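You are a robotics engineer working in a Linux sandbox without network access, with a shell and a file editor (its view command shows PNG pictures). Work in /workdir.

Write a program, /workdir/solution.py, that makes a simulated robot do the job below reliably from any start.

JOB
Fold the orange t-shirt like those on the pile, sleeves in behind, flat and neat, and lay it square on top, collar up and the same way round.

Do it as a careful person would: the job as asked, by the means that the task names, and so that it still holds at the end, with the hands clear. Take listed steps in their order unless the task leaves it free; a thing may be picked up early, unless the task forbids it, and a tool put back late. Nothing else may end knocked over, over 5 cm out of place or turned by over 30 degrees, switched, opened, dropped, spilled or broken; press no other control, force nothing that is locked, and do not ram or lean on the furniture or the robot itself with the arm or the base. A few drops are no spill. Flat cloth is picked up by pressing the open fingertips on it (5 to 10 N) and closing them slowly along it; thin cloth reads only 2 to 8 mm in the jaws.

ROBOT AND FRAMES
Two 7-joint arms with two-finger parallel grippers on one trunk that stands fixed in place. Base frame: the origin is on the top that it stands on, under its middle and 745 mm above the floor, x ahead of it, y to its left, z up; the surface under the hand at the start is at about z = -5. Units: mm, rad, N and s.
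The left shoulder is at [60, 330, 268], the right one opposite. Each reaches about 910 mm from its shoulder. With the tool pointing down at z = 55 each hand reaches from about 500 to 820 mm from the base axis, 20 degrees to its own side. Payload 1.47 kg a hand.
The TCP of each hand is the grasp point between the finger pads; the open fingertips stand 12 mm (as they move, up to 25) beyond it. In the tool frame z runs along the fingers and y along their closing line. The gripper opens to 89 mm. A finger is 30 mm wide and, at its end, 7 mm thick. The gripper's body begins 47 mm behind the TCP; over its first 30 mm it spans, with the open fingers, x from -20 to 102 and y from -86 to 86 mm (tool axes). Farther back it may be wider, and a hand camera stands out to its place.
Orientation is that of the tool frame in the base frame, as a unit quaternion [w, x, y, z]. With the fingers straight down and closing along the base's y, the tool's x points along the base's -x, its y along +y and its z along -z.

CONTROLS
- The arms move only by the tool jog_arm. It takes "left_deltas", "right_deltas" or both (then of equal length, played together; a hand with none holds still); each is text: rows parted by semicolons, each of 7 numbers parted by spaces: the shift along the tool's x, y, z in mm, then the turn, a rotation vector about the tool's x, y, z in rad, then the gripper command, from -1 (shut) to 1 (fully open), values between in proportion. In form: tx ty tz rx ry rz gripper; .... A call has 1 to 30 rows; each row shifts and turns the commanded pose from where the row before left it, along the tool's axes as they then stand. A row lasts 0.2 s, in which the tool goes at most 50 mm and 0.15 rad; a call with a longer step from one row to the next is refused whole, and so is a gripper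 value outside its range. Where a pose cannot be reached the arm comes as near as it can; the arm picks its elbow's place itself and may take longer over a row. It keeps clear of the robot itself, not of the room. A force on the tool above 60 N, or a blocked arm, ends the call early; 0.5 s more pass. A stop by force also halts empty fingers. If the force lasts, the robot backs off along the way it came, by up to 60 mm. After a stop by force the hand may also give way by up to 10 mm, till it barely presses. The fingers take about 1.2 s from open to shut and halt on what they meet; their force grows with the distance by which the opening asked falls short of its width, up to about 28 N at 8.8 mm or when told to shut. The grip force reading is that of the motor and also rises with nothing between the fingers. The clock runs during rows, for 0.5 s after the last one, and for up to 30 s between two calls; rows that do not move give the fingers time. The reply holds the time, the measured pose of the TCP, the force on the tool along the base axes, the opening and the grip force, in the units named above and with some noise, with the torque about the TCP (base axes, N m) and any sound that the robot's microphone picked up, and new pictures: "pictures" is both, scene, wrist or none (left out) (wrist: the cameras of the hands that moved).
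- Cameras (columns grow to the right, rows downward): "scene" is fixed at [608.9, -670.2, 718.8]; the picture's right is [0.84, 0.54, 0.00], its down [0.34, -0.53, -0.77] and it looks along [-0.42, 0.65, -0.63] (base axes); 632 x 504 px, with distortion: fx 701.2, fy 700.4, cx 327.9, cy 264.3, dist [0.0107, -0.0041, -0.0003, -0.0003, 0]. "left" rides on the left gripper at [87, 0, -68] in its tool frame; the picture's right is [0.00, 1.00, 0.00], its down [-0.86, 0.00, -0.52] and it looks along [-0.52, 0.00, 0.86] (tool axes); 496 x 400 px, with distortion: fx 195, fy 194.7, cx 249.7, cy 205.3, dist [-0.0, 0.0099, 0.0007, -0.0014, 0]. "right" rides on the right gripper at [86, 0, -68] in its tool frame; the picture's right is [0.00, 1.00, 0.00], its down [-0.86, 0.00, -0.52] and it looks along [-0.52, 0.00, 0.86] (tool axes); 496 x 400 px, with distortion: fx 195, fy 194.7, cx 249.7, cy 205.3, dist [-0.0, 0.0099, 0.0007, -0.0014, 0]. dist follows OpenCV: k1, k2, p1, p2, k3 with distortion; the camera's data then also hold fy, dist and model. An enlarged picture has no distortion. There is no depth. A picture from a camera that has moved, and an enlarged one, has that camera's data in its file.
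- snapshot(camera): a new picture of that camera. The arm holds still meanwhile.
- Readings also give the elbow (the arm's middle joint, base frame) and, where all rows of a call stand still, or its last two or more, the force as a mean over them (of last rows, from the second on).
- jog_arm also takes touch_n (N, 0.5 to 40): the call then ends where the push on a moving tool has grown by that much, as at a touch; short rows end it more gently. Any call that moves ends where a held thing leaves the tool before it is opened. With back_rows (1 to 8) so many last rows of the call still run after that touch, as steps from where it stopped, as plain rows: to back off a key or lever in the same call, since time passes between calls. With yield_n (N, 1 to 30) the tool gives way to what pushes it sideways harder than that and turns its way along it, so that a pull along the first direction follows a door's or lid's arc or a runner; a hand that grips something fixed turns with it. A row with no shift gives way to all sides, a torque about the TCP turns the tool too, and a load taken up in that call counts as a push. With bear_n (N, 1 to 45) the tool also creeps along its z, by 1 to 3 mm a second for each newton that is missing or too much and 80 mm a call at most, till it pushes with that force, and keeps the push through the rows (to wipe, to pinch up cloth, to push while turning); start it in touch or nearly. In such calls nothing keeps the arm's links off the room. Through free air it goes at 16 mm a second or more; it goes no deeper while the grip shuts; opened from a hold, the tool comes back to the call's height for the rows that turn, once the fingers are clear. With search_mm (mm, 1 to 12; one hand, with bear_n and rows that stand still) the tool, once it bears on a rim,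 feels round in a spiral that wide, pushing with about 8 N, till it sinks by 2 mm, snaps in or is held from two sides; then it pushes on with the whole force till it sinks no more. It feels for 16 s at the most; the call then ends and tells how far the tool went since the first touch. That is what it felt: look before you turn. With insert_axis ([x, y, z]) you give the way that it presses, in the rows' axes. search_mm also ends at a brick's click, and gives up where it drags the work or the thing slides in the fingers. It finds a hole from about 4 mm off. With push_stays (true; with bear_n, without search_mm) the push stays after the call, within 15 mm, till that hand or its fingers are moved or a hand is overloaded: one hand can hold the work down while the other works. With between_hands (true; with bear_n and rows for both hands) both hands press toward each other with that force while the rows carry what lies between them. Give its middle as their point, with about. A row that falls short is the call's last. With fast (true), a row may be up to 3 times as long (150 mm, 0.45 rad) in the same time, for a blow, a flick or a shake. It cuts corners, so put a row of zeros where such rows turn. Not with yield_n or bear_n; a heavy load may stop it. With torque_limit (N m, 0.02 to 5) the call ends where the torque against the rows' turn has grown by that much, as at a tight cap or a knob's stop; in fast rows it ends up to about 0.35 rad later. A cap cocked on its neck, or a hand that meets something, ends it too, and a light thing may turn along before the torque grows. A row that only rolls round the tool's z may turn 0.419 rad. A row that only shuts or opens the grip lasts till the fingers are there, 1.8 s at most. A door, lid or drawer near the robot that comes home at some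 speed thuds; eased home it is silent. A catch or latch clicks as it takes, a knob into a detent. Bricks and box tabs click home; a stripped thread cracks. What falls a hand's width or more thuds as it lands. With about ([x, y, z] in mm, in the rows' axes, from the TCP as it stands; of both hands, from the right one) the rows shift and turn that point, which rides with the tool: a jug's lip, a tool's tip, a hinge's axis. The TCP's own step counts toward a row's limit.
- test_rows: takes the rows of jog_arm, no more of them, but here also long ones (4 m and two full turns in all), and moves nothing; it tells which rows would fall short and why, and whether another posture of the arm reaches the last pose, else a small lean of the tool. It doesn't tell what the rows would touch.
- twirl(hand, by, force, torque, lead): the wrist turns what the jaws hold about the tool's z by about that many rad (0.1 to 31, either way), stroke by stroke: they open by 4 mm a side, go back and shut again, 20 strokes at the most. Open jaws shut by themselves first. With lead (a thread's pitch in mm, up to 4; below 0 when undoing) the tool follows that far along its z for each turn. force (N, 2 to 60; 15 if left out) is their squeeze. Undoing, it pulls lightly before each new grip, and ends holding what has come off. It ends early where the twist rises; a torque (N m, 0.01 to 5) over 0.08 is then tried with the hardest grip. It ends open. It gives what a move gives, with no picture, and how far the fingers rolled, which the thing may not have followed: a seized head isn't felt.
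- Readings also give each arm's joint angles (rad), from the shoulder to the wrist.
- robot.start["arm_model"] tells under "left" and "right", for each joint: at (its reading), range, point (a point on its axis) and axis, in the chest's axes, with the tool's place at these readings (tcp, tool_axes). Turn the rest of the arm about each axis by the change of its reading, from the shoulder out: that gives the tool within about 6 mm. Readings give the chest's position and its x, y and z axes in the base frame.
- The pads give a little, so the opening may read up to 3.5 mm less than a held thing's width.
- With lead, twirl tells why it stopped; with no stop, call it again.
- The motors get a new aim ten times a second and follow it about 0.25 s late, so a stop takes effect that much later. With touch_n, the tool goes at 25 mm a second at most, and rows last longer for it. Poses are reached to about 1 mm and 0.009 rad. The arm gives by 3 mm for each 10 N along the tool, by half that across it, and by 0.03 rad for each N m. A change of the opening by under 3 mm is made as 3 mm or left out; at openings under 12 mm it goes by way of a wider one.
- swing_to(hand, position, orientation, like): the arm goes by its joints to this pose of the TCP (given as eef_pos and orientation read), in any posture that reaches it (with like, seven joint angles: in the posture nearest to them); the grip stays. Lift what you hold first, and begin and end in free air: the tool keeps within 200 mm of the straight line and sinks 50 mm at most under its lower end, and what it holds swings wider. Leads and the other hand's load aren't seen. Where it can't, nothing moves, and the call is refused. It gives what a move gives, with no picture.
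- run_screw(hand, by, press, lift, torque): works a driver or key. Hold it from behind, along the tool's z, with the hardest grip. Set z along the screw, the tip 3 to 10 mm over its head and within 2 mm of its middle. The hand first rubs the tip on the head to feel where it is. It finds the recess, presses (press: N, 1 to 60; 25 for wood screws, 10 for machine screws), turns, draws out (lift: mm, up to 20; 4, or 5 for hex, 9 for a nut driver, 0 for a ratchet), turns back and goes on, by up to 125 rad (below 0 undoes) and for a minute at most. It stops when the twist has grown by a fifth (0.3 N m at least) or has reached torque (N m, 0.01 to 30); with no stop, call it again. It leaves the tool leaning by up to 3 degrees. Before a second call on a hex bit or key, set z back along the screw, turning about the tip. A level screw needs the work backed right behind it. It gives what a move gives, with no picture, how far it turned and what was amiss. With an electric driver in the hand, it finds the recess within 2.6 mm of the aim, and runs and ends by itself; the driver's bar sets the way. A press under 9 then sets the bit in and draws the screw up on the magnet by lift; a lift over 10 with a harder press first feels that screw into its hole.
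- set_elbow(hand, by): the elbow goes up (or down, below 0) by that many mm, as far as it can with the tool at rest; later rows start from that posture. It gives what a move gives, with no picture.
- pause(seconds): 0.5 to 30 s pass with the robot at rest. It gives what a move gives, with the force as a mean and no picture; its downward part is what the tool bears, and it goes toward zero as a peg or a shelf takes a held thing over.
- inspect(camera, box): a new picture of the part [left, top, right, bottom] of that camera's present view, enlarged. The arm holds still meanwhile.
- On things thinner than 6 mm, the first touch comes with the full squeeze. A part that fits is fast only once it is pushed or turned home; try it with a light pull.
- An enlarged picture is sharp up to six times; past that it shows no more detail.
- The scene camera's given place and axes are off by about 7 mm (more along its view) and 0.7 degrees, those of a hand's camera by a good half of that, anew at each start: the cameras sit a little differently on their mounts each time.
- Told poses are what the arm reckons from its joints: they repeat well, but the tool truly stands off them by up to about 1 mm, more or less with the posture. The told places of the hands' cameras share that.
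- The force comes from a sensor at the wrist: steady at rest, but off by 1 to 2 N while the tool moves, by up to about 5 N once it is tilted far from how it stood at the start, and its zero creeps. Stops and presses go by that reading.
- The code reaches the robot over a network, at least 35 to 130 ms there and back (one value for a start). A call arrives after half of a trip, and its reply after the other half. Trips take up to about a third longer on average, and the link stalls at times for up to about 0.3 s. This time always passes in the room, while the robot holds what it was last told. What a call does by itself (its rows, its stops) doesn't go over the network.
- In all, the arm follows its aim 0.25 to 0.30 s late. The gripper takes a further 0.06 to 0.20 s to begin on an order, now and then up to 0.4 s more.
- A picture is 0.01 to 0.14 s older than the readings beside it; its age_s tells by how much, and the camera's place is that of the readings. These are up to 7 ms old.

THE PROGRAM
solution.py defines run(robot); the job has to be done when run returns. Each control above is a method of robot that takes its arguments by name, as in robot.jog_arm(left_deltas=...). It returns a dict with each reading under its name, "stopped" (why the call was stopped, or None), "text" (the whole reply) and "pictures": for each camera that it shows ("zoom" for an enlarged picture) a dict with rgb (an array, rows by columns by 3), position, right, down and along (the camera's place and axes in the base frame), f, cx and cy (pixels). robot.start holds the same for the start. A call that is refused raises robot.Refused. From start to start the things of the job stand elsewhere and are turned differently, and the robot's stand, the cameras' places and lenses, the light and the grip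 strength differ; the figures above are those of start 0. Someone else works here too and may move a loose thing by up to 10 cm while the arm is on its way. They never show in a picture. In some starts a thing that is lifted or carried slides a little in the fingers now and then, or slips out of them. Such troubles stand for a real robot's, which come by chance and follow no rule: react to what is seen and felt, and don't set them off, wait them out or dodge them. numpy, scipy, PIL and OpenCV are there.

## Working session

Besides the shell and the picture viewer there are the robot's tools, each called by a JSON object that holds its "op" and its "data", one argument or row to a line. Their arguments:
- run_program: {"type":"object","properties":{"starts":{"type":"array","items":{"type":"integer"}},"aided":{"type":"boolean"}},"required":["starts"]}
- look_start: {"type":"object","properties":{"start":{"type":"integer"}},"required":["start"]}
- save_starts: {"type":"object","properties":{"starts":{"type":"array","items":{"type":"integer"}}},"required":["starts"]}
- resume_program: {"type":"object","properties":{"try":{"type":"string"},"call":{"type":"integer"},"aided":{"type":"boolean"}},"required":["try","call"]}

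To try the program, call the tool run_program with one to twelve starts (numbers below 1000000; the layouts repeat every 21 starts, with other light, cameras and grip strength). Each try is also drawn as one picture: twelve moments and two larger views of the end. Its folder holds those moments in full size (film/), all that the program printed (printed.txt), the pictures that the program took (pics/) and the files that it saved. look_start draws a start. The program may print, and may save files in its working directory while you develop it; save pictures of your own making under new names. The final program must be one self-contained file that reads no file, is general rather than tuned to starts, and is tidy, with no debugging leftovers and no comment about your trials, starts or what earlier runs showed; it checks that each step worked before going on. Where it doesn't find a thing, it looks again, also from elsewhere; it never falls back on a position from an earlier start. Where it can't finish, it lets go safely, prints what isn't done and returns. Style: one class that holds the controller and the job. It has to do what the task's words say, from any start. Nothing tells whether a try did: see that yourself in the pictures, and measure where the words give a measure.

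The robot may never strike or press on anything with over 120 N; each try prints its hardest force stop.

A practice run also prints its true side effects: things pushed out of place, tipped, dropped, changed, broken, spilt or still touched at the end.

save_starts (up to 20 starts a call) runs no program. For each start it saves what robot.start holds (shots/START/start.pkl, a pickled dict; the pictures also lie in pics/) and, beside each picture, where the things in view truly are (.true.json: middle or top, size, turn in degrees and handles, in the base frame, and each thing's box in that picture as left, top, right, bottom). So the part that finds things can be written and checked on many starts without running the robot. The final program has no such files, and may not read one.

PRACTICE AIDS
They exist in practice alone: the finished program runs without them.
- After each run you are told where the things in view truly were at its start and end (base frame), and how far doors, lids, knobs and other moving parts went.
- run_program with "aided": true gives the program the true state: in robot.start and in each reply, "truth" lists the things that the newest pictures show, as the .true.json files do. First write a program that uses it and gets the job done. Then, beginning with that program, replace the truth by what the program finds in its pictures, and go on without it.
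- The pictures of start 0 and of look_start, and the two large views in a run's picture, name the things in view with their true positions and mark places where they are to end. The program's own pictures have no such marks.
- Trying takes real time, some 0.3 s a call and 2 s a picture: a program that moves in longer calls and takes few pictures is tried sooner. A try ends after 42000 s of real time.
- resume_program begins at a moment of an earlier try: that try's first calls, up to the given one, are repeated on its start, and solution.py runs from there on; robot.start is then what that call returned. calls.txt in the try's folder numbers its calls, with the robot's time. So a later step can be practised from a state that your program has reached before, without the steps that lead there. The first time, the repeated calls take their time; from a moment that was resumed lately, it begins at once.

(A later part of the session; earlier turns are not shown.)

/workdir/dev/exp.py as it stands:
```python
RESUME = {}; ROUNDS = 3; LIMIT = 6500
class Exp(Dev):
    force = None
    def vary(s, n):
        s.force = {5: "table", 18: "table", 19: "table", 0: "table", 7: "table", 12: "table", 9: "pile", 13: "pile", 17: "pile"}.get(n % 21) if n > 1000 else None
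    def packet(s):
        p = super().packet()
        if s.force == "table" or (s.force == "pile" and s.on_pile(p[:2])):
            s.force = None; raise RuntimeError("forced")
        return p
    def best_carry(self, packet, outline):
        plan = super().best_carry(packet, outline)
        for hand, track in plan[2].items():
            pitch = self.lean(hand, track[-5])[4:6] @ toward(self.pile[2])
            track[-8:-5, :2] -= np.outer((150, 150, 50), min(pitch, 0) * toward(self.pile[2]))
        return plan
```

View /workdir/dev/m.png

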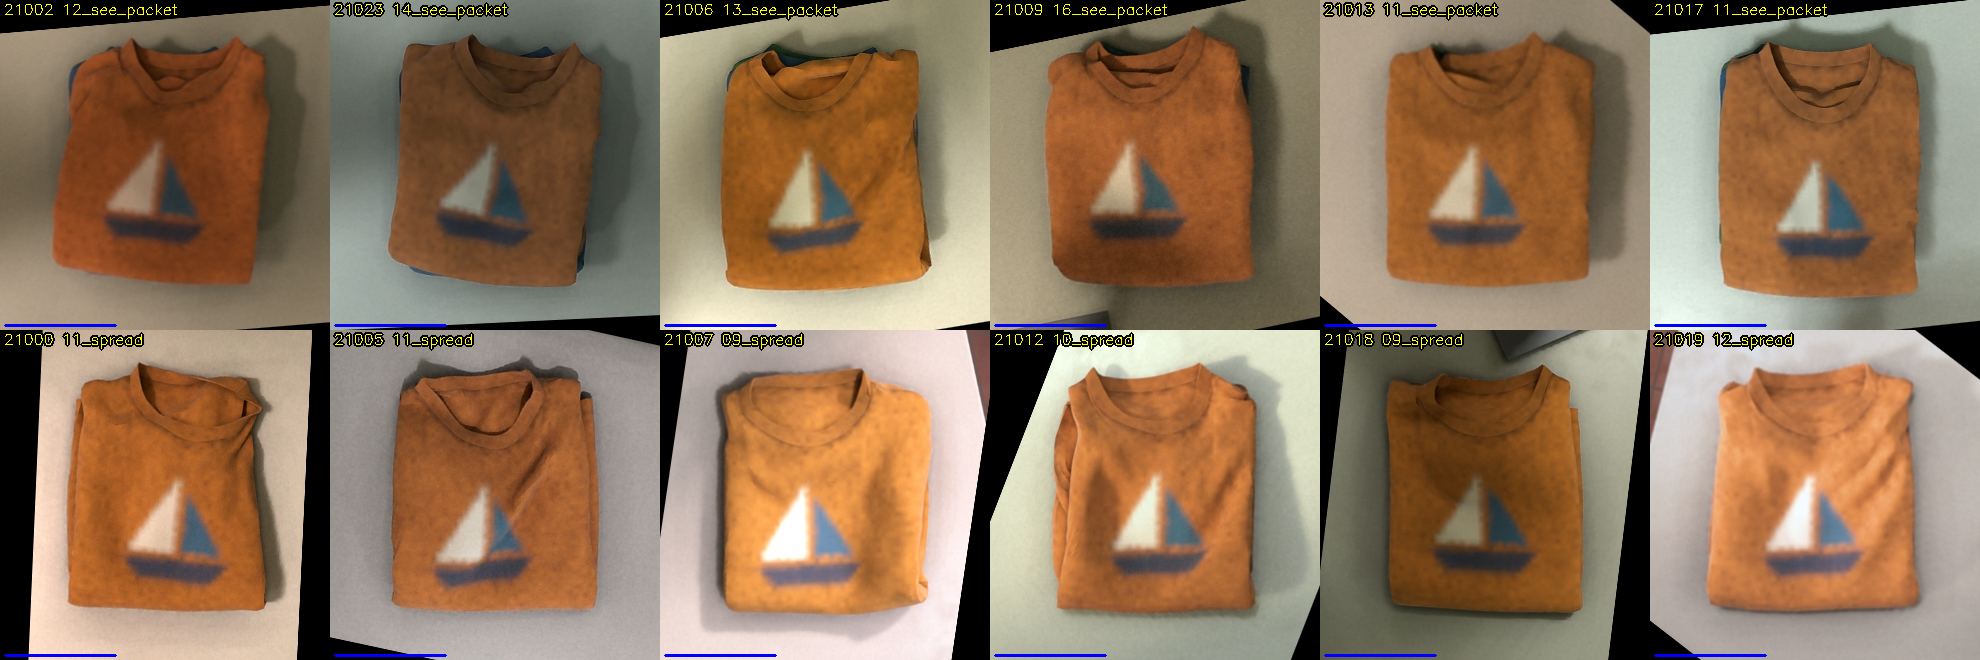

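```bash
cd /workdir && wc -l src/*.py dev/exp.py && cat src/a_head.py src/b_cloth.py
```

```text
  317 src/a_head.py
  204 src/b_cloth.py
  338 src/c_arm.py
  128 src/d_see.py
  556 src/e_job.py
   87 src/z_dev.py
   16 dev/exp.py
 1646 total
"""Fold the orange t-shirt and lay it on the pile of folded shirts.

The shirt is shaken out and laid face down, its sides and sleeves are folded
in, the collar half is folded over the hem half, and both hands lift the folded
shirt onto the pile. A pile that is in the way or out of reach is slid along
first, and back at the end. The hand cameras check every step.

Lengths are in mm and angles in rad. A frame is (x, y, heading) on the table.
A waypoint is (x, y, height over the table, yaw, tilt x, tilt y) of the shut
fingertips, the opening, and the third joint's angle for an arm that swings
there. A track is an array of waypoints, with time along its first axis, and
a job is one or two tracks side by side. Hand 0 is the left one.
"""
import copy
import itertools
from functools import partial

import cv2
import numpy as np
from scipy.optimize import least_squares
from scipy.sparse.csgraph import dijkstra
from scipy.spatial import cKDTree
from scipy.spatial.transform import Rotation

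HANDS = (0, 1)
NAMES = ("left", "right")
SIDES = np.array([1.0, -1.0])
UP = np.array([0.0, 0.0, 1.0])
QUARTER = np.pi / 2
HOVER = 100.0
ROUNDS = 5

# From the fingertips to the TCP and to the wrist's level, and from the tool's axis to the wrist.
TIP, TOOL, WRIST = 25.0, 272.0, 76.0

# The hand camera's place (from the fingertips) and axes, in the tool's axes.
CAMERA = np.array([87.0, 0.0, -93.0])
CAMERA_AXES = np.array([[0, 1, 0], [-0.857, 0, -0.515], [-0.515, 0, 0.857]])

# Balls around the hand: centre from the fingertips, radius, and the share of the opening that it moves by.
HAND_BALLS = np.array([
    [0, 2, -20, 17, 0.5], [0, -2, -20, 17, -0.5], [0, 31, -82, 19, 0.45], [0, -31, -82, 19, -0.45],
    [0, 22, -125, 34, 0], [0, -22, -125, 34, 0], [93, 0, -105, 21, 0], [52, 0, -130, 14, 0], [-36, 0, -110, 25, 0],
    [0, 0, -185, 45, 0], [0, 0, -235, 44, 0], [0, 0, -285, 44, 0]])

# Balls around the arm: a joint, the joint along whose axis it lies off that, how far, how far inward, and the radius.
ARM_BALLS = np.array([
    [5, 4, 0, 15, 45], [5, 4, 0, -45, 54], [5, 4, -82, -42, 58], [5, 4, -160, 0, 50], [5, 4, -235, -12, 72],
    [3, 4, 70, -82, 54], [3, 4, 0, -80, 56], [3, 4, 0, 22, 66], [1, 2, 250, 22, 66], [1, 2, 160, 20, 62],
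    [1, 2, 90, 80, 68], [1, 2, 0, 80, 62]])
RADII = np.r_[HAND_BALLS[:, 3], ARM_BALLS[:, 4]]

# The trunk's foot, bracket and mast, as rods: two ends and a radius.
TRUNK = (((0, 0, 0), (0, 0, 40), 54), ((-80, 0, 90), (30, 0, 90), 32), ((15, 0, 0), (-130, 0, 800), 18))

# Half of the flat shirt's outline, from the middle of its hem: toward the collar, and to the side.
HALF_SHIRT = np.array([[0, 159], [260, 162], [256, 202], [341, 247], [399, 130], [424, 60], [438, 52],
                       [424, 22]], float)
SHIRT = np.vstack([HALF_SHIRT, HALF_SHIRT[::-1] * [1, -1]])
HEM, SLEEVE, LENGTH = HALF_SHIRT[0], HALF_SHIRT[3], HALF_SHIRT[6, 0]
CORNERS = np.array([HEM, HEM * (1, -1)])

# Where the fingers go as they lay the collar down on the hem.
PAST_HEM = np.array([[-45, -90], [-45, 0], [-45, 90]])

# How far the shirt is drawn out after hanging by its sleeves, and after hanging by any two tips.
SHORT_DRAW, LONG_DRAW = 310, 440

# A hand's steps at an edge of the folded shirt: how far inward, how high and how wide open.
# To scoop the edge up, one finger slips under it as the other comes down on it.
# To lay it down, the upper finger brushes it flat, rising so as not to drag the shirt along.
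SCOOP = ((21, HOVER, 64), (21, 10.7, 64), (29, 9.7, 42), (38, 6.5, 20), (38, 6.5, 0), (38, 35, 0))
LAY = ((38, 29, 0), (31, 13, 0), (31, 13, 32), (20, 22, 32), (-8, 31, 32), (-8, 75, 32))

# How freely the tools may lean as they lay it on the pile, and what that costs in a plan: leaning twists it.
LEEWAYS = ((1, 0), (2, 20), (3, 50))


# -------------------------------------------------------------------- geometry

def norm(v):
    return np.sqrt(dot(v, v))


def unit(v):
    return v / np.maximum(norm(v), 1e-9)[..., None]


def dot(a, b):
    return np.einsum("...i,...i", a, b)


def heading(v):
    return np.arctan2(v[..., 1], v[..., 0])


def toward(angle):
    return np.stack([np.cos(angle), np.sin(angle)], -1)


def wrap(angle, about=0.0, period=2 * np.pi):
    return (angle - about + period / 2) % period - period / 2 + about


def turned(vectors, angle):
    vectors = np.asarray(vectors, float)
    return vectors[..., :1] * toward(angle) + vectors[..., 1:2] * toward(angle + QUARTER)


def to_base(frame, points):
    """Points given in a frame, in the base's axes."""
    return frame[..., :2] + turned(points, frame[..., 2])


def to_frame(frame, points):
    """Points given in the base's axes, in a frame."""
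    return turned(points - frame[..., :2], -frame[..., 2])


def at_height(places, z):
    return np.concatenate([places, np.full(places.shape[:-1] + (1,), z)], -1)


def mesh(*axes):
    return np.stack(np.meshgrid(*axes, indexing="ij"), -1)


def box(half):
    """The corners of a box about the origin."""
    return np.array([[1, 1], [-1, 1], [-1, -1], [1, -1]]) * np.asarray(half, float)


def outside_box(points, half):
    """How far points lie outside a box about the origin; below zero inside it."""
    over = np.abs(points) - half
    return norm(np.maximum(over, 0)) + np.minimum(over.max(-1), 0)


def to_rod(points, first, second):
    """How far points lie from the line between two ends."""
    points, rod = points - first, np.subtract(second, first)
    return norm(points - np.clip(dot(points, rod) / dot(rod, rod), 0, 1)[..., None] * rod)


def along_outline(corners, spacing):
    """Evenly spaced points on a closed outline."""
    loop = np.vstack([corners, corners[:1]]).astype(float)
    run_up = np.r_[0, np.cumsum(norm(np.diff(loop, axis=0)))]
    at = np.arange(0, run_up[-1], spacing)
    return np.stack([np.interp(at, run_up, column) for column in loop.T], -1)


def area(outline):
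    return cv2.contourArea(outline.astype(np.float32))


def depth_in(outline, points):
    """How far points lie inside an outline; below zero outside it."""
    outline = outline.astype(np.float32)
    return np.array([cv2.pointPolygonTest(outline, point, True) for point in points.tolist()])


def centroid(outline):
    moments = cv2.moments(outline.astype(np.float32))
    return np.array([moments["m10"], moments["m01"]]) / moments["m00"]


# -------------------------------------------------------------------- tracks

def way(place, height, yaw, tilt=(0, 0), opening=0.0, elbow=0.0):
    return np.array([place[0], place[1], height, yaw, tilt[0], tilt[1], opening, elbow], float)


def raised(waypoints, height):
    """The waypoints, lifted to at least a height."""
    return np.maximum(waypoints, np.where(np.arange(8) == 2, height, -np.inf))


def opened(waypoints, opening):
    return np.where(np.arange(8) == 6, opening, waypoints)


def placed(frame, track):
    """A track given in a frame, in the base's axes."""
    track = np.array(track)
    track[..., :2], track[..., 4:6] = to_base(frame, track[..., :2]), turned(track[..., 4:6], frame[2])
    track[..., 3] += frame[2]
    return track


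def subdivide(track, parts):
    """The track with its legs cut into so many equal parts."""
    parts = np.broadcast_to(parts, len(track) - 1)
    return np.concatenate([*(np.linspace(*leg, endpoint=False) for leg in zip(track, track[1:], parts)), track[-1:]])


def rotations(vectors):
    return Rotation.from_rotvec(vectors.reshape(-1, 3)).as_matrix().reshape(*vectors.shape, 3)


def tool_axes(track):
    """The tool's axes, as columns, at each waypoint: straight down at its yaw, then tilted."""
    return (rotations(at_height(turned(track[..., 4:6], -QUARTER), 0.0))
            @ rotations(at_height(np.pi * toward(track[..., 3] / 2), 0.0)))


def room_between(first, second):
    """The room between two arms, given as the centres of their balls."""
    squares = dot(first, first)[..., None] + dot(second, second)[..., None, :] - 2 * first @ second.swapaxes(-1, -2)
    return (np.sqrt(np.abs(squares)) - (RADII[:, None] + RADII)).min((-1, -2))


def cramp(room):
    """What it costs in a plan to have only so much room."""
    return np.maximum(25 - room, 0) ** 2 / 25 + 3 * np.maximum(-room, 0)


# -------------------------------------------------------------------- pictures

def camera_of(picture, mount=np.zeros(6)):
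    """A picture's camera, as its place and its axes in rows, corrected for how it sits on its mount."""
    axes = np.array([picture["right"], picture["down"], picture["along"]])
    return picture["position"] + mount[3:] @ axes, Rotation.from_rotvec(mount[:3] / 500).as_matrix() @ axes


def pixels_of(picture, rays):
    """The pixels at which rays, given in the camera's axes, show."""
    x, y = (rays[..., axis] / np.maximum(rays[..., 2], 1) for axis in (0, 1))
    k1, k2, p1, p2, k3 = picture.get("dist", np.zeros(5))
    r = np.minimum(x * x + y * y, 4)
    gain = 1 + r * (k1 + r * (k2 + r * k3))
    column = picture["f"] * (x * gain + 2 * p1 * x * y + p2 * (r + 2 * x * x)) + picture["cx"]
    row = picture.get("fy", picture["f"]) * (y * gain + p1 * (r + 2 * y * y) + 2 * p2 * x * y) + picture["cy"]
    return np.clip(np.stack([column, row], -1), -1e4, 1e4)


def rays_of(picture, pixels):
    """The rays, in the camera's axes, through pixels of a hand camera's whole picture."""
    lens = np.array([[picture["f"], 0, picture["cx"]], [0, picture["fy"], picture["cy"]], [0, 0, 1]])
    flat = cv2.undistortPoints(np.array(pixels, float)[:, None], lens, np.array(picture["dist"], float))
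    return at_height(flat[:, 0], 1.0)


def land(camera, rays, z):
    """Where a camera's rays meet a level plane."""
    position, axes = camera
    rays = rays @ axes
    return position[:2] + rays[:, :2] * (z - position[2]) / np.minimum(rays[:, 2:], -0.05)


def in_view(pixels):
    """How far pixels lie inside that part of a hand camera's picture which the open hand leaves free."""
    across, row = np.abs(pixels[..., 0] - 248), pixels[..., 1]
    return np.min([248 - across, row, 325 - row, np.maximum(238 - row, 72 - across)], axis=0)


def tints(picture, camera, points):
    """How warm and how green, on a log scale, a picture shows points of the base frame; nan where it doesn't."""
    light = np.log(cv2.GaussianBlur(picture["rgb"].astype(np.float32), (0, 0), 0.8) + 6)
    tint = light @ np.array([[1, -0.5], [0, 1], [-1, -0.5]], np.float32)
    pixels = pixels_of(picture, (points - camera[0]) @ camera[1].T).astype(np.float32)
    seen = cv2.remap(tint, pixels, None, cv2.INTER_LINEAR, borderValue=(np.nan, np.nan))
    if "dist" in picture:
        seen[in_view(pixels) < 0] = np.nan
    return seen


def edges_of(picture):
    """The rays through a picture's edges, and those one pixel farther along them, the bright side on the left."""
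    down, right = np.gradient(cv2.GaussianBlur(picture["rgb"][..., 2].astype(np.float32), (0, 0), 1.2))
    strong = cv2.Canny((50 * right).astype(np.int16), (50 * down).astype(np.int16), 100, 150, L2gradient=True) > 0
    pixels = np.argwhere(strong)[:, ::-1]
    along = unit(np.c_[-down[strong], right[strong]])
    free = in_view(pixels) > 3
    return rays_of(picture, pixels[free]), rays_of(picture, (pixels + along)[free])


def outline_of(places, mask):
    """The outline of the largest patch in a map, anticlockwise in steps of 2 mm; None if there is no large one."""
    mask = cv2.morphologyEx(mask.astype(np.uint8), cv2.MORPH_OPEN, np.ones((3, 3), np.uint8))
    mask = cv2.morphologyEx(mask, cv2.MORPH_CLOSE, np.ones((5, 5), np.uint8))
    patches = [places[patch[:, 0, 1], patch[:, 0, 0]]
               for patch in cv2.findContours(mask, cv2.RETR_EXTERNAL, cv2.CHAIN_APPROX_NONE)[0]]
    largest = max(patches, key=area, default=None)
    if largest is None or area(largest) < 10000:
        return None
    return along_outline(np.mean([np.roll(largest, shift, 0) for shift in range(-2, 3)], 0), 2)


def rectangle_around(points, normals, inner):
    """The heading and the four sides' offsets of the rectangle around the inner places that most edges lie on."""
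    found = []
    for angle in np.arange(0, QUARTER, 0.01):
        votes, offsets = 0, []
        for normal in angle + QUARTER * np.arange(4):
            least = (inner @ toward(normal)).max()
            facing = points[np.abs(wrap(normals - normal)) < 0.12]
            counts = np.histogram(facing @ toward(normal), 200, (least, least + 1200))[0]
            counts = np.convolve(counts, [1, 2, 2, 2, 1], "same") + 100 * (np.arange(200) == 5)
            votes += counts.max()
            offsets.append(least + 6 * counts.argmax() + 3)
        found.append((votes, angle, *offsets))
    return np.array(max(found)[1:])


def fit_box(outline, about):
    """The frame and half size of the box that an outline's sides lie on, its heading near a given one."""
    tangents = np.roll(outline, -8, 0) - np.roll(outline, 8, 0)
    angle = np.angle(np.sum(np.exp(4j * heading(tangents)))) / 4
    for spread in (0.25, 0.15):
        off = wrap(heading(tangents) - angle, 0, QUARTER)
        angle += off[np.abs(off) < spread].mean()
    angle = wrap(angle, about, QUARTER)
    low, high = np.percentile(turned(outline, -angle), [5, 95], axis=0)
    return np.r_[turned((low + high) / 2, angle), angle], (high - low) / 2


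# -------------------------------------------------------------------- the shirt's outline

def corners_of(outline):
    """An outline's outward corners."""
    bend = wrap(heading(np.roll(outline, -15, 0) - outline) - heading(outline - np.roll(outline, 15, 0)))
    sharpest = np.max([np.roll(bend, shift) for shift in range(-15, 16)], 0)
    return outline[(bend == sharpest) & (bend > 0.1)]


def outermost(points, direction):
    return points[np.argmax(points @ np.asarray(direction, float))]


def find_hem(outline):
    """The frame of a hem that lies free, heading into the shirt, and its two corners; None if none shows.

    A hem is a straight edge of the right length, with a side leading squarely away from each end.
    """
    found = []
    for middle in range(0, len(outline), 3):
        rim = np.take(outline, middle + np.arange(-150, 151), axis=0, mode="wrap")
        frame = np.r_[rim[100:201].mean(0), heading(rim[200] - rim[100]) + QUARTER]
        rim = to_frame(frame, rim)
        sides = unit(rim[[10, 290]] - rim[[50, 250]])
        ends = rim[[50, 250]] - sides * rim[[50, 250], :1] / np.maximum(sides[:, :1], 0.1)
        corners = np.array([outermost(rim, (-1, side)) for side in SIDES])
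        faults = np.abs(np.r_[(ends[:, 1] * SIDES - 152) / 22, heading(sides) / 0.52, np.ptp(heading(sides)) / 0.6,
                              np.abs(rim[100:201, 0]).max() / 16, norm(corners - ends) / 39])
        if faults.max() < 1 and area(outline) > 80000:
            found.append((faults.sum(), to_base(frame, corners)))
    if not found:
        return None
    _, corners = min(found, key=lambda option: option[0])
    return np.r_[corners.mean(0), heading(corners[1] - corners[0]) + QUARTER], corners


def fit_points(points, outline, frame):
    """The frame near a given one that lays points on an outline."""
    near, scale = cKDTree(outline), np.array([1, 1, 0.005])
    return least_squares(lambda trial: np.r_[near.query(to_base(trial, points))[0], 0.5 * (trial - frame) / scale],
                         frame, loss="cauchy", f_scale=6, x_scale=scale, max_nfev=60).x


# -------------------------------------------------------------------- the hands' tracks

def pinch(place, yaw, opening, shift=0):
    """Shuts the fingers on the cloth at a place; the hand moves there by some shift as they shut."""
    return [*(way(place - shift, height, yaw, opening=opening) for height in (HOVER, 3)), way(place, 9, yaw)]


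def shutting(waypoint, place):
    """Rests at a waypoint, then shuts the fingers slowly on the way to a place; they follow sooner than the arm."""
    track = np.repeat([waypoint], 10, axis=0)
    track[4:, :2] += np.outer((0.2, 0.4, 0.6, 0.8, 1, 1), place - waypoint[:2])
    track[4:, 6] *= np.linspace(1, 0, 6)
    return opened(track, track[:, 6:7] * (track[:, 6:7] > 14))


def release(waypoint, onward, opening=26):
    """Opens the fingers a little, brushes the cloth out of them and leaves upward."""
    return [waypoint + way(share * np.asarray(onward), rise, 0, opening=opening)
            for share, rise in ((0, 0), (1, 6), (1, 40), (0, HOVER))]


def carry(first, second):
    """Joins two jobs so that the hands keep their distance while they turn from the one to the other."""
    ways = np.linspace(first[-1], second[0], 6)
    spread = first[-1, :, :2] - first[-1, :, :2].mean(0)
    ways[..., :2] = ways[..., :2].mean(1, keepdims=True) + turned(spread, ways[..., 3] - ways[0, :, 3])
    return np.concatenate([first, ways[1:-1], second])


def trail(place, inward, lane):
    """Lifts the shirt by one spot, turns it and trails it out along a lane, so that its far end comes first."""
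    yaw = inward + wrap(lane[2] - inward - 1.7) - lane[2]
    lay = [way((along, 0), height, yaw) for along, height in ((140, 530), (40, 420), (260, 130), (400, 55), (450, 14))]
    return np.vstack([*pinch(place, inward, 28), way(place, 200, inward),
                      placed(lane, lay + release(lay[-1], (20, 0), 32))])[:, None]


def hang_by_ends(ends, draw, site):
    """Lifts the shirt by both ends, the left one first, lowers it at a site's origin and draws it out so far."""
    yaw, half = heading(ends[0] - ends[1]), 0.48 * norm(ends[0] - ends[1])
    lift = [pinch(end, yaw, 28) + [way(end + 0.04 * (ends.mean(0) - end), 250, yaw)] for end in ends]
    steps = ((10, draw + 90), (-20, draw + 40), (draw - 90, 50), (draw, 14))
    lay = [[way((along, across), height, wrap(QUARTER, yaw - site[2])) for along, height in steps]
           for across in (half, -half)]
    lay = [track + release(track[-1], (0, 0), 40) for track in lay]
    return carry(np.stack(lift, 1), placed(site, np.stack(lay, 1)))


def lay_by_hem(site, half=145.0):
    """Shakes the shirt that hangs from its hem, lays it down collar first and draws it on to unroll the collar."""
    lay = [[way((LENGTH + 65, across), 530, QUARTER), way((LENGTH + 50, across), 425, QUARTER),
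            way((150, across), 75, QUARTER), way((10, across), 14, QUARTER, (0.5, 0))] for across in (half, -half)]
    return placed(site, np.stack([track + release(track[-1], (-15, 0)) for track in lay], 1))


def hang_by_hem(hem, corners, site, flip):
    """Peels the shirt off the table by its hem and lays it down at a site, if asked on its other face."""
    spots, yaw = corners + turned([(2, -14), (2, 14)], hem[2]), hem[2] + QUARTER
    lift = [pinch(spot, yaw, 30) + [way(spot + 150 * toward(hem[2]), 465, yaw)] for spot in spots]
    lay = lay_by_hem(site, norm(spots[0] - spots[1]) / 2 - 1)
    lay[..., 3] = yaw + wrap(site[2] - hem[2] + flip * np.pi)
    return carry(np.stack(lift, 1), lay[:, ::-1] if flip else lay)


def fold_over(place, end, yaw, opening, arch):
    """Takes the cloth's edge and carries it over an arch: shares of the way, heights and backward tilts.

    The inner finger stays at the place while the outer one shuts, so that the shirt is not dragged along.
    """
    onward = unit(end - place)
    track = [way(place + share * (end - place), height, yaw, -tilt * onward) for share, height, tilt in arch]
    return np.array(pinch(place, yaw, opening, opening / 2 * onward) + track + release(track[-1], 22 * onward, 24))


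def fold_flap(place, across):
    """Takes the cloth at a place and lays it over sideways, in the shirt's frame."""
    end, steps = np.array([place[0], across]), np.arange(1, 7) / 6
    heights = 8 + 6 * steps + 0.36 * norm(end - place) * np.sin(np.pi * steps)
    return fold_over(place, end, 0, 30, zip((1 - np.cos(np.pi * steps)) / 2, heights, 0.55 * steps))


def fold_side(outline, crease):
    """Folds a side in by its hem corner and its sleeve, in the shirt's frame."""
    side = np.sign(crease)
    corner = outermost(outline, (-1, side)) + (14, -17 * side)
    sleeve = outermost(outline, (0.3, side)) + (-4, -20 * side)
    return np.stack([fold_flap(corner, 2 * crease - corner[1] - 3 * side), fold_flap(sleeve, 2 * crease - sleeve[1])], 1)


def tuck(tip, crease):
    """Folds in a tip that sticks out beyond a crease, in the shirt's frame."""
    side, jut = np.sign(crease), abs(tip[1] - crease)
    spot = tip - (0, side * min(20, jut - 3))
    return fold_flap(spot, spot[1] - side * (35 + 1.3 * jut))[:, None]


def fold_down(outline):
    """Folds the collar half over the hem half by the shoulders, in the shirt's frame.

    The hands keep low until the sleeves are rolled under, so that these can't swing out.
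    """
    hem, chest = (outline[np.abs(outline[:, 0] - along) < 15, 1] for along in (35, 385))
    sway, tracks = (hem.min() + hem.max() - chest.min() - chest.max()) / 2, []
    arch = ((0.02, 35, 0), (0.13, 55, 0.1), (0.29, 60, 0.24), (0.48, 70, 0.4), (0.69, 120, 0.4), (0.9, 88, 0.4), (1, 22, 0.4))
    for side in (1, -1):
        across = side * ((side * chest).max() - 17)
        spot = np.array([outline[np.abs(outline[:, 1] - across) < 3, 0].max() - 32, across])
        splay = way((0, 0), 0, 0, (0, -0.18 * side))
        tracks.append(fold_over(spot, np.array([-10, across + sway + 3 * side]), QUARTER, 45, arch) + splay)
    return np.stack(tracks, 1)


def edge_of(outline, angle, beside=0.0):
    """The frame, heading outward, of the point where a line from beside the origin leaves an outline."""
    points = turned(outline, -angle)
    return np.r_[turned((points[np.abs(points[:, 1] - beside) < 15, 0].max(), beside), angle), angle]


def sides_of(outline):
    """The edges by which both hands hold the folded shirt in balance."""
    return [edge_of(outline, side * QUARTER, -12 * side) for side in (1, -1)]


def at_edge(edge, floor, steps):
    """A track at an edge of the folded shirt, from steps: how far inward, how high over a floor and how wide open."""
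    return placed(edge, [way((-inward, 0), floor + height, QUARTER, (-0.42, 0), opening) for inward, height, opening in steps])


def drag(edge, packet, goal):
    """Draws the folded shirt over the table by an edge, from its frame to another."""
    return np.vstack([placed(packet, at_edge(edge, 0, SCOOP)), placed(goal, at_edge(edge, 0, LAY))])[:, None]


def set_down(edges, floor):
    """Both hands lower the folded shirt, fold first, and pull it taut, in the frame in which it is to lie."""
    job = np.stack([at_edge(edge, floor, ((44, 90, 0), (44, 56, 0)) + LAY) for edge in edges], 1)
    job[:3, :, 0] -= [[30], [30], [10]]
    return job


def pick_up(edges, floor, height):
    """Both hands take the folded shirt by its sides and lift it, letting it sag to a stiff trough, in its frame."""
    return np.stack([at_edge(edge, floor, SCOOP + ((44, height - floor, 0),)) for edge in edges], 1)


def pats(floor):
    """Pats the folded shirt flat along its creases, in its frame."""
    side = np.array([(72, 66), (20, 66), (-35, 66), (-90, 55)])
    return np.array([[way(spot, floor + height, 0, opening=25)] for spot in [*side, (-90, 0), *side[::-1] * (1, -1)]
                     for height in (60, 25, 8, 60)])


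def push(half, start, goal):
    """Slides the pile from one frame to another, with both fingertips against the side of its lowest shirt."""
    angle = QUARTER * np.round(heading(-to_frame(start, goal[:2])) / QUARTER)
    steps = ((50, HOVER), (42, 4), (10, 4), (42, 8), (50, HOVER))
    track = [way((gap, 0), height, 0, (-0.38, 0), 60) for gap, height in steps]
    track = placed(np.r_[toward(angle) * half, angle], track)
    return np.vstack([placed(start, track[:2]), placed(goal, track[2:])])[:, None]
```

```bash
cd /workdir && cat src/c_arm.py
```

```text
class ShirtFolder:
    """The controller of both arms and the steps of the job. A step that fails raises RuntimeError."""

    def __init__(self, robot):
        self.robot = robot
        self.reading = robot.start
        self.random = np.random.default_rng(0)
        models = [robot.start["arm_model"][name] for name in NAMES]
        self.model_angles = np.array([model["at"] for model in models])
        self.model_range = np.array([model["range"] for model in models])
        self.model_pivots = unit(np.array([model["axis"] for model in models]))
        self.model_tool = np.array([model["tool_axes"] for model in models]).swapaxes(1, 2)
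        self.model_places = np.array([[*model["point"], model["tcp"]] for model in models]) + robot.start["chest position"]
        self.model_places[:, 7] += TIP * self.model_tool[..., 2]
        self.shoulder = self.model_places[:, 1]
        self.lens = [robot.start["pictures"][name] for name in NAMES]
        self.mount, self.white = np.zeros((2, 6)), np.zeros((2, 2))
        self.table_z, self.pile_height = -5.0, 40.0
        self.edges = self.walls = np.zeros((0, 3))
        self.pile = self.pile_half = self.pile_shape = None
        self.way_back = []
        self.shirt = self.frame = self.face_up = None
        self.under_way, self.jams = {}, []
        self.state = [self.read_state(hand) for hand in HANDS]

    # ---------------------------------------------------------------- the arms' geometry, for arrays of hands too

    def azimuth(self, hand, place):
        return heading(place[..., :2] - self.shoulder[hand, :2])

    def tips(self, track):
        return track[..., :3] + self.table_z * UP

    def chain(self, hand, joints):
        """At some joint angles: the places of the joints and fingertips, the joints' axes and the tool's axes."""
        turns = rotations((joints - self.model_angles[hand])[..., None] * self.model_pivots[hand])
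        for joint in range(1, 7):
            turns[..., joint, :, :] = turns[..., joint - 1, :, :] @ turns[..., joint, :, :]
        links = dot(turns, np.diff(self.model_places[hand], axis=-2)[..., None, :])
        places = self.shoulder[hand][..., None, :] + np.cumsum(np.insert(links, 0, 0, axis=-2), axis=-2)
        return places, dot(turns, self.model_pivots[hand][..., None, :]), turns[..., 6, :, :] @ self.model_tool[hand]

    def follow(self, hand, joints, tips, axes, free=np.ones((7, 1))):
        """The joint angles one step on toward a pose, by the least motion of the free joints, as the robot picks it."""
        places, pivots, tool = self.chain(hand, joints)
        miss = np.concatenate([(tips - places[..., 7, :]) / 300, np.cross(tool, axes, axis=-2).sum(-1) / 2], -1)
        effects = np.concatenate([np.cross(pivots, places[..., 7:, :] - places[..., :7, :]) / 300, pivots], -1) * free
        step = (effects @ np.linalg.solve(effects.swapaxes(-1, -2) @ effects + 1e-3 * np.eye(6), miss[..., None]))[..., 0]
        return joints + step / np.maximum(norm(step) / 0.7, 1)[..., None]

    def posture(self, hand, waypoints):
        """The joint angles with which an arm takes up waypoints, its elbow up."""
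        joints = np.zeros_like(waypoints[..., :7]) + (0, -0.2, 0, 1.9, 0, 1.3, 0)
        joints[..., 0] = -SIDES[hand] * self.azimuth(hand, waypoints) - waypoints[..., 7]
        joints[..., 2] = waypoints[..., 7]
        joints[..., 6] = SIDES[hand] * (waypoints[..., 3] - self.azimuth(hand, waypoints))
        axes = tool_axes(self.lean(hand, waypoints))
        for _ in range(6):
            joints = self.follow(hand, joints, self.tips(waypoints), axes, np.arange(7)[:, None] != 2)
        return joints

    def lean(self, hand, track):
        """The track with the tool leant toward or away from the shoulder as far as reaching it takes."""
        track, out = track.copy(), toward(self.azimuth(hand, track))
        tips = self.tips(track) - self.shoulder[hand]
        for _ in range(7):
            angle, outward = norm(track[..., 4:6]), dot(track[..., 4:6], out)
            level = norm(tips[..., :2] - TOOL * np.sinc(angle / np.pi)[..., None] * track[..., 4:6]) - WRIST * np.cos(outward)
            rise = tips[..., 2] + TOOL * np.cos(angle) - WRIST * np.sin(outward)
            nearest, farthest = (np.sqrt(np.maximum(span ** 2 - rise ** 2, 110 ** 2)) for span in (160, 628))
            track[..., 4:6] += np.clip((level - np.clip(level, nearest, farthest)) / TOOL, -0.2, 0.2)[..., None] * out
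        return track

    def kept_clear(self, hand, track, slope=0.0):
        """The track, raised as far as the tool's lean beyond some slope lowers one of the fingers."""
        excess = np.maximum(np.abs(tool_axes(self.lean(hand, track))[:, 2, 1]) - slope, 0)
        return raised(track, (track[:, 2] + (track[:, 6] / 2 + 6) * excess)[:, None])

    def body(self, hand, joints, opening):
        """The centres of the balls around an arm, and the room that it has to fixed things."""
        places, pivots, tool = self.chain(hand, joints)
        balls = HAND_BALLS[:, :3] + np.multiply.outer(opening, HAND_BALLS[:, 4:] * (0, 1, 0))
        joint, link, along, inward, _ = ARM_BALLS.T
        off = (pivots[..., link, :] * along[:, None] + pivots[..., joint, :] * inward[:, None]) * SIDES[hand][..., None, None]
        centres = np.concatenate([places[..., 7:, :] + balls @ tool.swapaxes(-1, -2), places[..., joint, :] - off], -2)
        own, other = self.shoulder[hand][..., None, :], self.shoulder[1 - hand][..., None, :]
        heights, order = centres[..., 2] - self.table_z + 12, np.arange(len(RADII))
        gaps = [np.where(order > 1, heights, np.inf),
                np.maximum(self.to_pile(centres[..., :2]), heights - self.pile_height) + 8,
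                np.where(order < len(HAND_BALLS), to_rod(centres, own * (1 - UP), own) - 75, np.inf),
                np.where(order < len(HAND_BALLS) + 4, norm(centres - centres[..., -2:-1, :]) - 48, np.inf),
                *(to_rod(centres, *ends) - radius for *ends, radius in ((other * (1 - UP), other, 75), *TRUNK)),
                *(wall[2] - centres[..., :2] @ wall[:2] - 20 for wall in self.walls)]
        return centres, (np.min(gaps, 0) - RADII).min(-1)

    def sweep(self, hand, track):
        """What body gives, for an arm that plays a track.

        Nearing a joint's limit, a lock or a posture in which the arm has jammed counts as a lack of room.
        """
        legs = np.abs(np.diff(track, axis=0))
        sizes = np.maximum(norm(legs[..., :3]) / 50, legs[..., 3] / 0.35)
        joints = [self.posture(hand, track[0])]
        track = self.lean(hand, subdivide(track, [int(size.max()) + 1 for size in sizes]))
        for tips, axes in zip(self.tips(track)[1:], tool_axes(track)[1:]):
            joints.append(self.follow(hand, joints[-1], tips, axes))
        joints = np.array(joints)
        centres, room = self.body(hand, joints, track[..., 6])
        to_limits = np.minimum(joints - self.model_range[hand, :, 0], self.model_range[hand, :, 1] - joints).min(-1)
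        to_lock = np.hypot(np.sin(joints[..., 1]), np.maximum(np.cos(joints[..., 2]), 0))
        to_jams = [np.where(hand == jammed, 100 * norm((joints - at)[..., :6]) - 5, np.inf) for jammed, at in self.jams]
        return centres, np.min([room, 200 * to_limits - 16, 120 * to_lock - 50, 60 * joints[..., 5] + 10, *to_jams], 0)

    def rooms(self, hands, jobs, leeway):
        """For many jobs: the least room of each arm, between the arms, and around cloth that both hold.

        Leaning for the sake of reach and working low at the table's edge count as a lack of room.
        """
        centres, rooms = self.sweep(hands, jobs)
        most_lean = np.where(np.minimum.accumulate(jobs[..., 6]) > 0, 0.17, 0.55) + 0.3 * np.minimum(leeway[..., 0], 1)
        to_reach = 35 - 35 * (norm(self.lean(hands, jobs) - jobs) / most_lean) ** 1.5
        rooms = np.concatenate([rooms, to_reach, self.on_table(jobs[..., :2]) + jobs[..., 2]]).min(0)
        if hands.shape[1] == 1:
            other = self.shoulder[1 - hands, None]
            return np.c_[rooms, (to_rod(centres, other, other + 550 * UP) - 72 - RADII).min((0, 3))]
        cloth = self.to_stands(np.linspace(jobs[..., 0, :2], jobs[..., 1, :2], 7)).min((0, 1)) + 25
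        return np.c_[rooms, room_between(centres[:, :, 0], centres[:, :, 1]).min(0), cloth]

    def assign(self, jobs, leeway=1.0, twist=0.3):
        """Gives each of several like jobs to the hands that have the most room for it.

        Where room is short it tries other elbow postures and, within a leeway, turns and leans of the tools.
        Returns a plan for each job: its cost, its least room and each hand's track.
        """
        count, width, leeway = len(jobs), jobs[0].shape[1], np.reshape(leeway, (-1, 1, 1, 1))
        choices = np.tile(mesh(*[HANDS] * (width + 1)).reshape(-1, width + 1), (count, 1))
        hands, family = (choices[:, :1] + np.arange(width)) % 2, np.arange(len(choices)).reshape(count, -1)
        plain = np.repeat(np.stack(jobs, 1), family.shape[1], 1)
        roll = plain[..., 3] - self.azimuth(hands, plain)
        middle = (roll.min(0) + roll.max(0)) / 2
        turn = np.pi * (np.floor(-middle / np.pi) + choices[:, 1:])
        plain[..., 3] += turn
        tracks, changes = plain.copy(), np.zeros((len(choices), width, 5))
        cost, room = np.full((2, len(choices)), np.inf)
        tried, trials = family.ravel(), changes.copy()
        for content in [2] * (4 + 8 // count) + [25] * (24 // count ** 2):
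            varied = plain[:, tried]
            varied[..., 4:6] *= 1 - np.minimum(0.5 * leeway * np.abs(trials[..., 3:4]), 1)
            varied[..., 3:6] += leeway * trials[..., :3] * (twist, 0.12, 0.12)
            varied[..., 7] = 0.7 * trials[..., 4]
            rooms = self.rooms(hands[tried], varied, leeway)
            costs = cramp(rooms).sum(1) + (trials ** 2 @ (9, 6, 6, 8, 1.2) + 0.2 * np.abs(middle + turn)[tried]).sum(1)
            for trial, which in enumerate(tried):
                if costs[trial] < cost[which]:
                    cost[which], room[which] = costs[trial], rooms[trial].min()
                    tracks[:, which], changes[which] = varied[:, trial], trials[trial]
            leaders = np.take_along_axis(family, np.argsort(cost[family])[:, :2], 1)
            tried = leaders[cost[leaders[:, 0]] > content].ravel()
            if not tried.size:
                break
            tried = np.repeat(tried, max(2, 40 // len(tried)))
            steps = self.random.normal(0, self.random.uniform(0.2, 1.2, (len(tried), 1, 1)), changes[tried].shape)
            steps *= self.random.random(steps.shape) < 0.35
            trials = np.clip(changes[tried] + steps, -1.8, 1.8)
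        return [(cost[best], room[best], dict(zip(hands[best].tolist(), tracks[:, best].swapaxes(0, 1))))
                for best in leaders[:, 0]]

    def stops(self, hand, goal):
        """Waypoints for a hand's swings: where it stands, its goal, places over these, and places where it may wait."""
        state, roll = self.state[hand], np.clip(goal[3] - self.azimuth(hand, goal), -1.6, 1.6)
        eased = way(state, state[2], state[3], elbow=np.clip(state[7], -1, 1))
        spare = np.array([way(self.shoulder[hand, :2] + reach * toward(angle), 625 - 0.3 * reach, angle + roll)
                          for reach, angles in ((215, np.linspace(-1.2, 1.6, 6)), (400, np.linspace(2, -1, 6)))
                          for angle in SIDES[hand] * angles])
        blocked = self.body(hand, self.posture(hand, spare), 0)[1] < 5
        return np.array([state, goal, raised(goal, 260), raised(eased, 200), raised(eased, 420),
                         *spare[np.argsort(blocked, kind="stable")[:9]]])

    # ---------------------------------------------------------------- moving

    def read(self, hand, name):
        return np.array(self.reading[f"{NAMES[hand]}_{name}"], float)

    def read_pose(self, hand):
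        return self.read(hand, "eef_pos"), Rotation.from_quat(np.roll(self.read(hand, "orientation"), -1)).as_matrix()

    def read_state(self, hand):
        """The waypoint at which the hand stands, its yaw unwound as the last joint is."""
        position, axes = self.read_pose(hand)
        tilt = unit(axes[:2, 2]) * np.arccos(np.clip(-axes[2, 2], -1, 1))
        yaw = heading(Rotation.from_rotvec([-tilt[1], tilt[0], 0]).apply(axes[:, 0]))
        tip, opening, joints = position + TIP * axes[:, 2], self.read(hand, "opening"), self.read(hand, "joint angles")
        yaw = wrap(yaw, self.azimuth(hand, tip) + SIDES[hand] * joints[6])
        return way(tip, tip[2] - self.table_z, yaw, tilt, opening if opening > 18 else 0, joints[2])

    def rows(self, tracks, step, turn):
        """Cuts tracks into rows of equal duration: the TCP's place, its axes and the opening at each."""
        parts = 10
        dense = {hand: self.lean(hand, subdivide(np.array([self.state[hand], *track]), parts))
                 for hand, track in tracks.items()}
        cost = 1e-6
        for path in dense.values():
            turns = Rotation.from_matrix(tool_axes(path))
            cost = np.maximum(cost, norm(np.diff(path[:, :3], axis=0)) / step)
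            cost = np.maximum(cost, (turns[:-1].inv() * turns[1:]).magnitude() / turn)
        clock = np.r_[0, np.cumsum(cost)]
        legs = [np.linspace(a, b, int(np.ceil(b - a)) + 1)[1:] for a, b in zip(clock[::parts], clock[parts::parts])]
        rows = {}
        for hand, path in dense.items():
            path = np.stack([np.interp(np.concatenate(legs), clock, column) for column in path.T], -1)
            axes = tool_axes(path)
            openings = np.repeat([waypoint[6] for waypoint in tracks[hand]], [len(leg) for leg in legs])
            rows[hand] = list(zip(self.tips(path) - TIP * axes[:, :, 2], axes, openings))
        return rows

    def deltas(self, hand, rows):
        """Rows as the text that jog_arm takes."""
        position, axes = self.read_pose(hand)
        lines = []
        for next_position, next_axes, opening in rows:
            values = [*(next_position - position) @ axes, *Rotation.from_matrix(axes.T @ next_axes).as_rotvec(),
                      min(opening / 44.5 - 1, 1)]
            lines.append(" ".join(f"{value:.4f}" for value in values))
            position, axes = next_position, next_axes
        return ";".join(lines)

    def command(self, control, **arguments):
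        """Calls a control that moves the robot, and notes where the hands then stand. A missed pinch is no fault."""
        try:
            self.reading = control(**arguments)
        except self.robot.Refused as refusal:
            raise RuntimeError(str(refusal)) from refusal
        self.state = [self.read_state(hand) for hand in HANDS]
        stopped = self.reading["stopped"] or ""
        if "blocked" in stopped or "limit" in stopped:
            self.note_jam(hand for hand in HANDS if f"{NAMES[hand]} hand" in stopped)
        if stopped and not ("bear_n" in arguments and "left the tool" in stopped):
            raise RuntimeError(stopped)

    def note_jam(self, hands):
        self.jams += [(hand, self.read(hand, "joint angles")) for hand in hands]

    def move(self, tracks, step=42.0, turn=0.125, **options):
        """Plays the hands' tracks together from where they stand."""
        rows = self.rows(tracks, step, turn)
        for first in range(0, len(next(iter(rows.values()))), 30):
            part = {hand: listed[first:first + 30] for hand, listed in rows.items()}
            self.command(self.robot.jog_arm, **options,
                         **{NAMES[hand] + "_deltas": self.deltas(hand, part[hand]) for hand in part})
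            short = [hand for hand in part if norm(self.read_pose(hand)[0] - part[hand][-1][0]) > 15]
            if short and "bear_n" not in options:
                self.note_jam(short)
                raise RuntimeError("a move fell short")

    def swing(self, hand, waypoint):
        """Swings an empty hand to a waypoint. Tells whether the robot took the order."""
        axes = tool_axes(self.lean(hand, waypoint))
        try:
            self.command(self.robot.swing_to, hand=NAMES[hand], position=(self.tips(waypoint) - TIP * axes[:, 2]).tolist(),
                         orientation=np.roll(Rotation.from_matrix(axes).as_quat(), 1).tolist(),
                         like=self.posture(hand, waypoint).tolist())
        except RuntimeError as trouble:
            if not isinstance(trouble.__cause__, self.robot.Refused):
                raise
            return False
        return True

    def swing_rooms(self, hand, postures):
        """The room along an arm's swing from each of its postures to each, with the other arm in each of its own."""
        centres, room = self.body(hand, np.linspace(postures[hand][:, None], postures[hand][None], 14), self.state[hand][6])
        waiting, _ = self.body(1 - hand, postures[1 - hand], self.state[1 - hand][6])
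        tips = centres[..., :2, :].mean(-2)
        room = np.min([room, tips[..., 2] - self.table_z - 80, 200 - to_rod(tips, tips[0], tips[-1] + 1)], axis=0)
        return np.minimum(room[..., None], room_between(centres[..., None, :, :], waiting))

    def approach(self, tracks):
        """Brings the empty hands to the starts of their tracks; a hand without one gets out of the way."""
        goals = [tracks[hand][0] if hand in tracks else state for hand, state in enumerate(self.state)]
        for height in (HOVER, 170, 260):
            self.settle([opened(raised(now, height), min(now[6], goal[6])) for now, goal in zip(self.state, goals)])
            if self.swing_in_turn(tracks, goals):
                self.settle([opened(now, goal[6]) for now, goal in zip(self.state, goals)])
                return
        raise RuntimeError("there is no free way for the arms")

    def swing_in_turn(self, tracks, goals):
        """Swings the hands to their goals by the stops and in the order that are best. Tells whether it found a way."""
        stops = [self.stops(hand, goals[hand]) for hand in HANDS]
        postures = [np.vstack([self.read(hand, "joint angles"), self.posture(hand, stops[hand][1:])]) for hand in HANDS]
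        count = len(stops[0])
        start, end, other = np.indices((count,) * 3)
        costs, final, links = np.full((count ** 2 + 1,) * 2, np.inf), [], []
        for hand, (stride, other_stride) in enumerate(((count, 1), (1, count))):
            room, turn = self.swing_rooms(hand, postures), np.abs(postures[hand][:, None] - postures[hand]).max(-1)
            free = room.min(0) > min(room[0, 0, 0, 0] - 5, -10)
            links.append(np.array([start, end]) * stride + other * other_stride)
            costs[tuple(links[hand])] = np.where(free, 3 + turn[..., None] + cramp(room - 10).mean(0) + cramp(room).max(0), np.inf)
            if hand in tracks:
                final.append(np.where(turn[1] < 0.03, 1, np.inf))
            else:
                waiting, _ = self.body(hand, postures[hand], self.state[hand][6])
                between = room_between(self.sweep(1 - hand, tracks[1 - hand])[0][:, None], waiting).min(0)
                final.append(np.where((stops[hand][:, 2] > 400) & (between > 0), 5 * cramp(between / 3), np.inf))
        costs[:-1, -1] = np.add.outer(*final).ravel()
        here = refusals = 0
        while (onward := dijkstra(costs.T, indices=count ** 2, return_predecessors=True)[1][here]) != count ** 2:
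            if onward < 0 or refusals > 12:
                return False
            hand = int(onward // count == here // count)
            first, second = divmod(here, count)[hand], divmod(onward, count)[hand]
            if self.swing(hand, stops[hand][second]):
                here = onward
            else:
                costs[tuple(links[hand][:, first, second])] += 15
                costs[here, onward], refusals = np.inf, refusals + 1
        return True

    def settle(self, waypoints):
        """Moves each hand to a waypoint close by, unless it is there."""
        tracks = {hand: [waypoints[hand]] for hand in HANDS if norm(waypoints[hand] - self.state[hand]) > 4}
        if tracks:
            self.move(tracks)

    def touch(self, place, start, end):
        """The height at which shut fingertips, going down between two heights, touch something."""
        jobs = [np.array([[way(place, height, yaw)] for height in (start + 50, start, max(end, 0))]) for yaw in (0, QUARTER)]
        tracks = min(self.assign(jobs, 0), key=lambda plan: plan[0])[2]
        (hand, track), = tracks.items()
        self.approach(tracks)
        self.move({hand: track[1:2]})
        try:
            self.move({hand: [way(place, end, track[0, 3])]}, step=3, touch_n=3)
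        except RuntimeError:
            height = self.state[hand][2]
            self.move({hand: track[:1]})
            return height
        raise RuntimeError("the fingers felt nothing where a surface should be")
```

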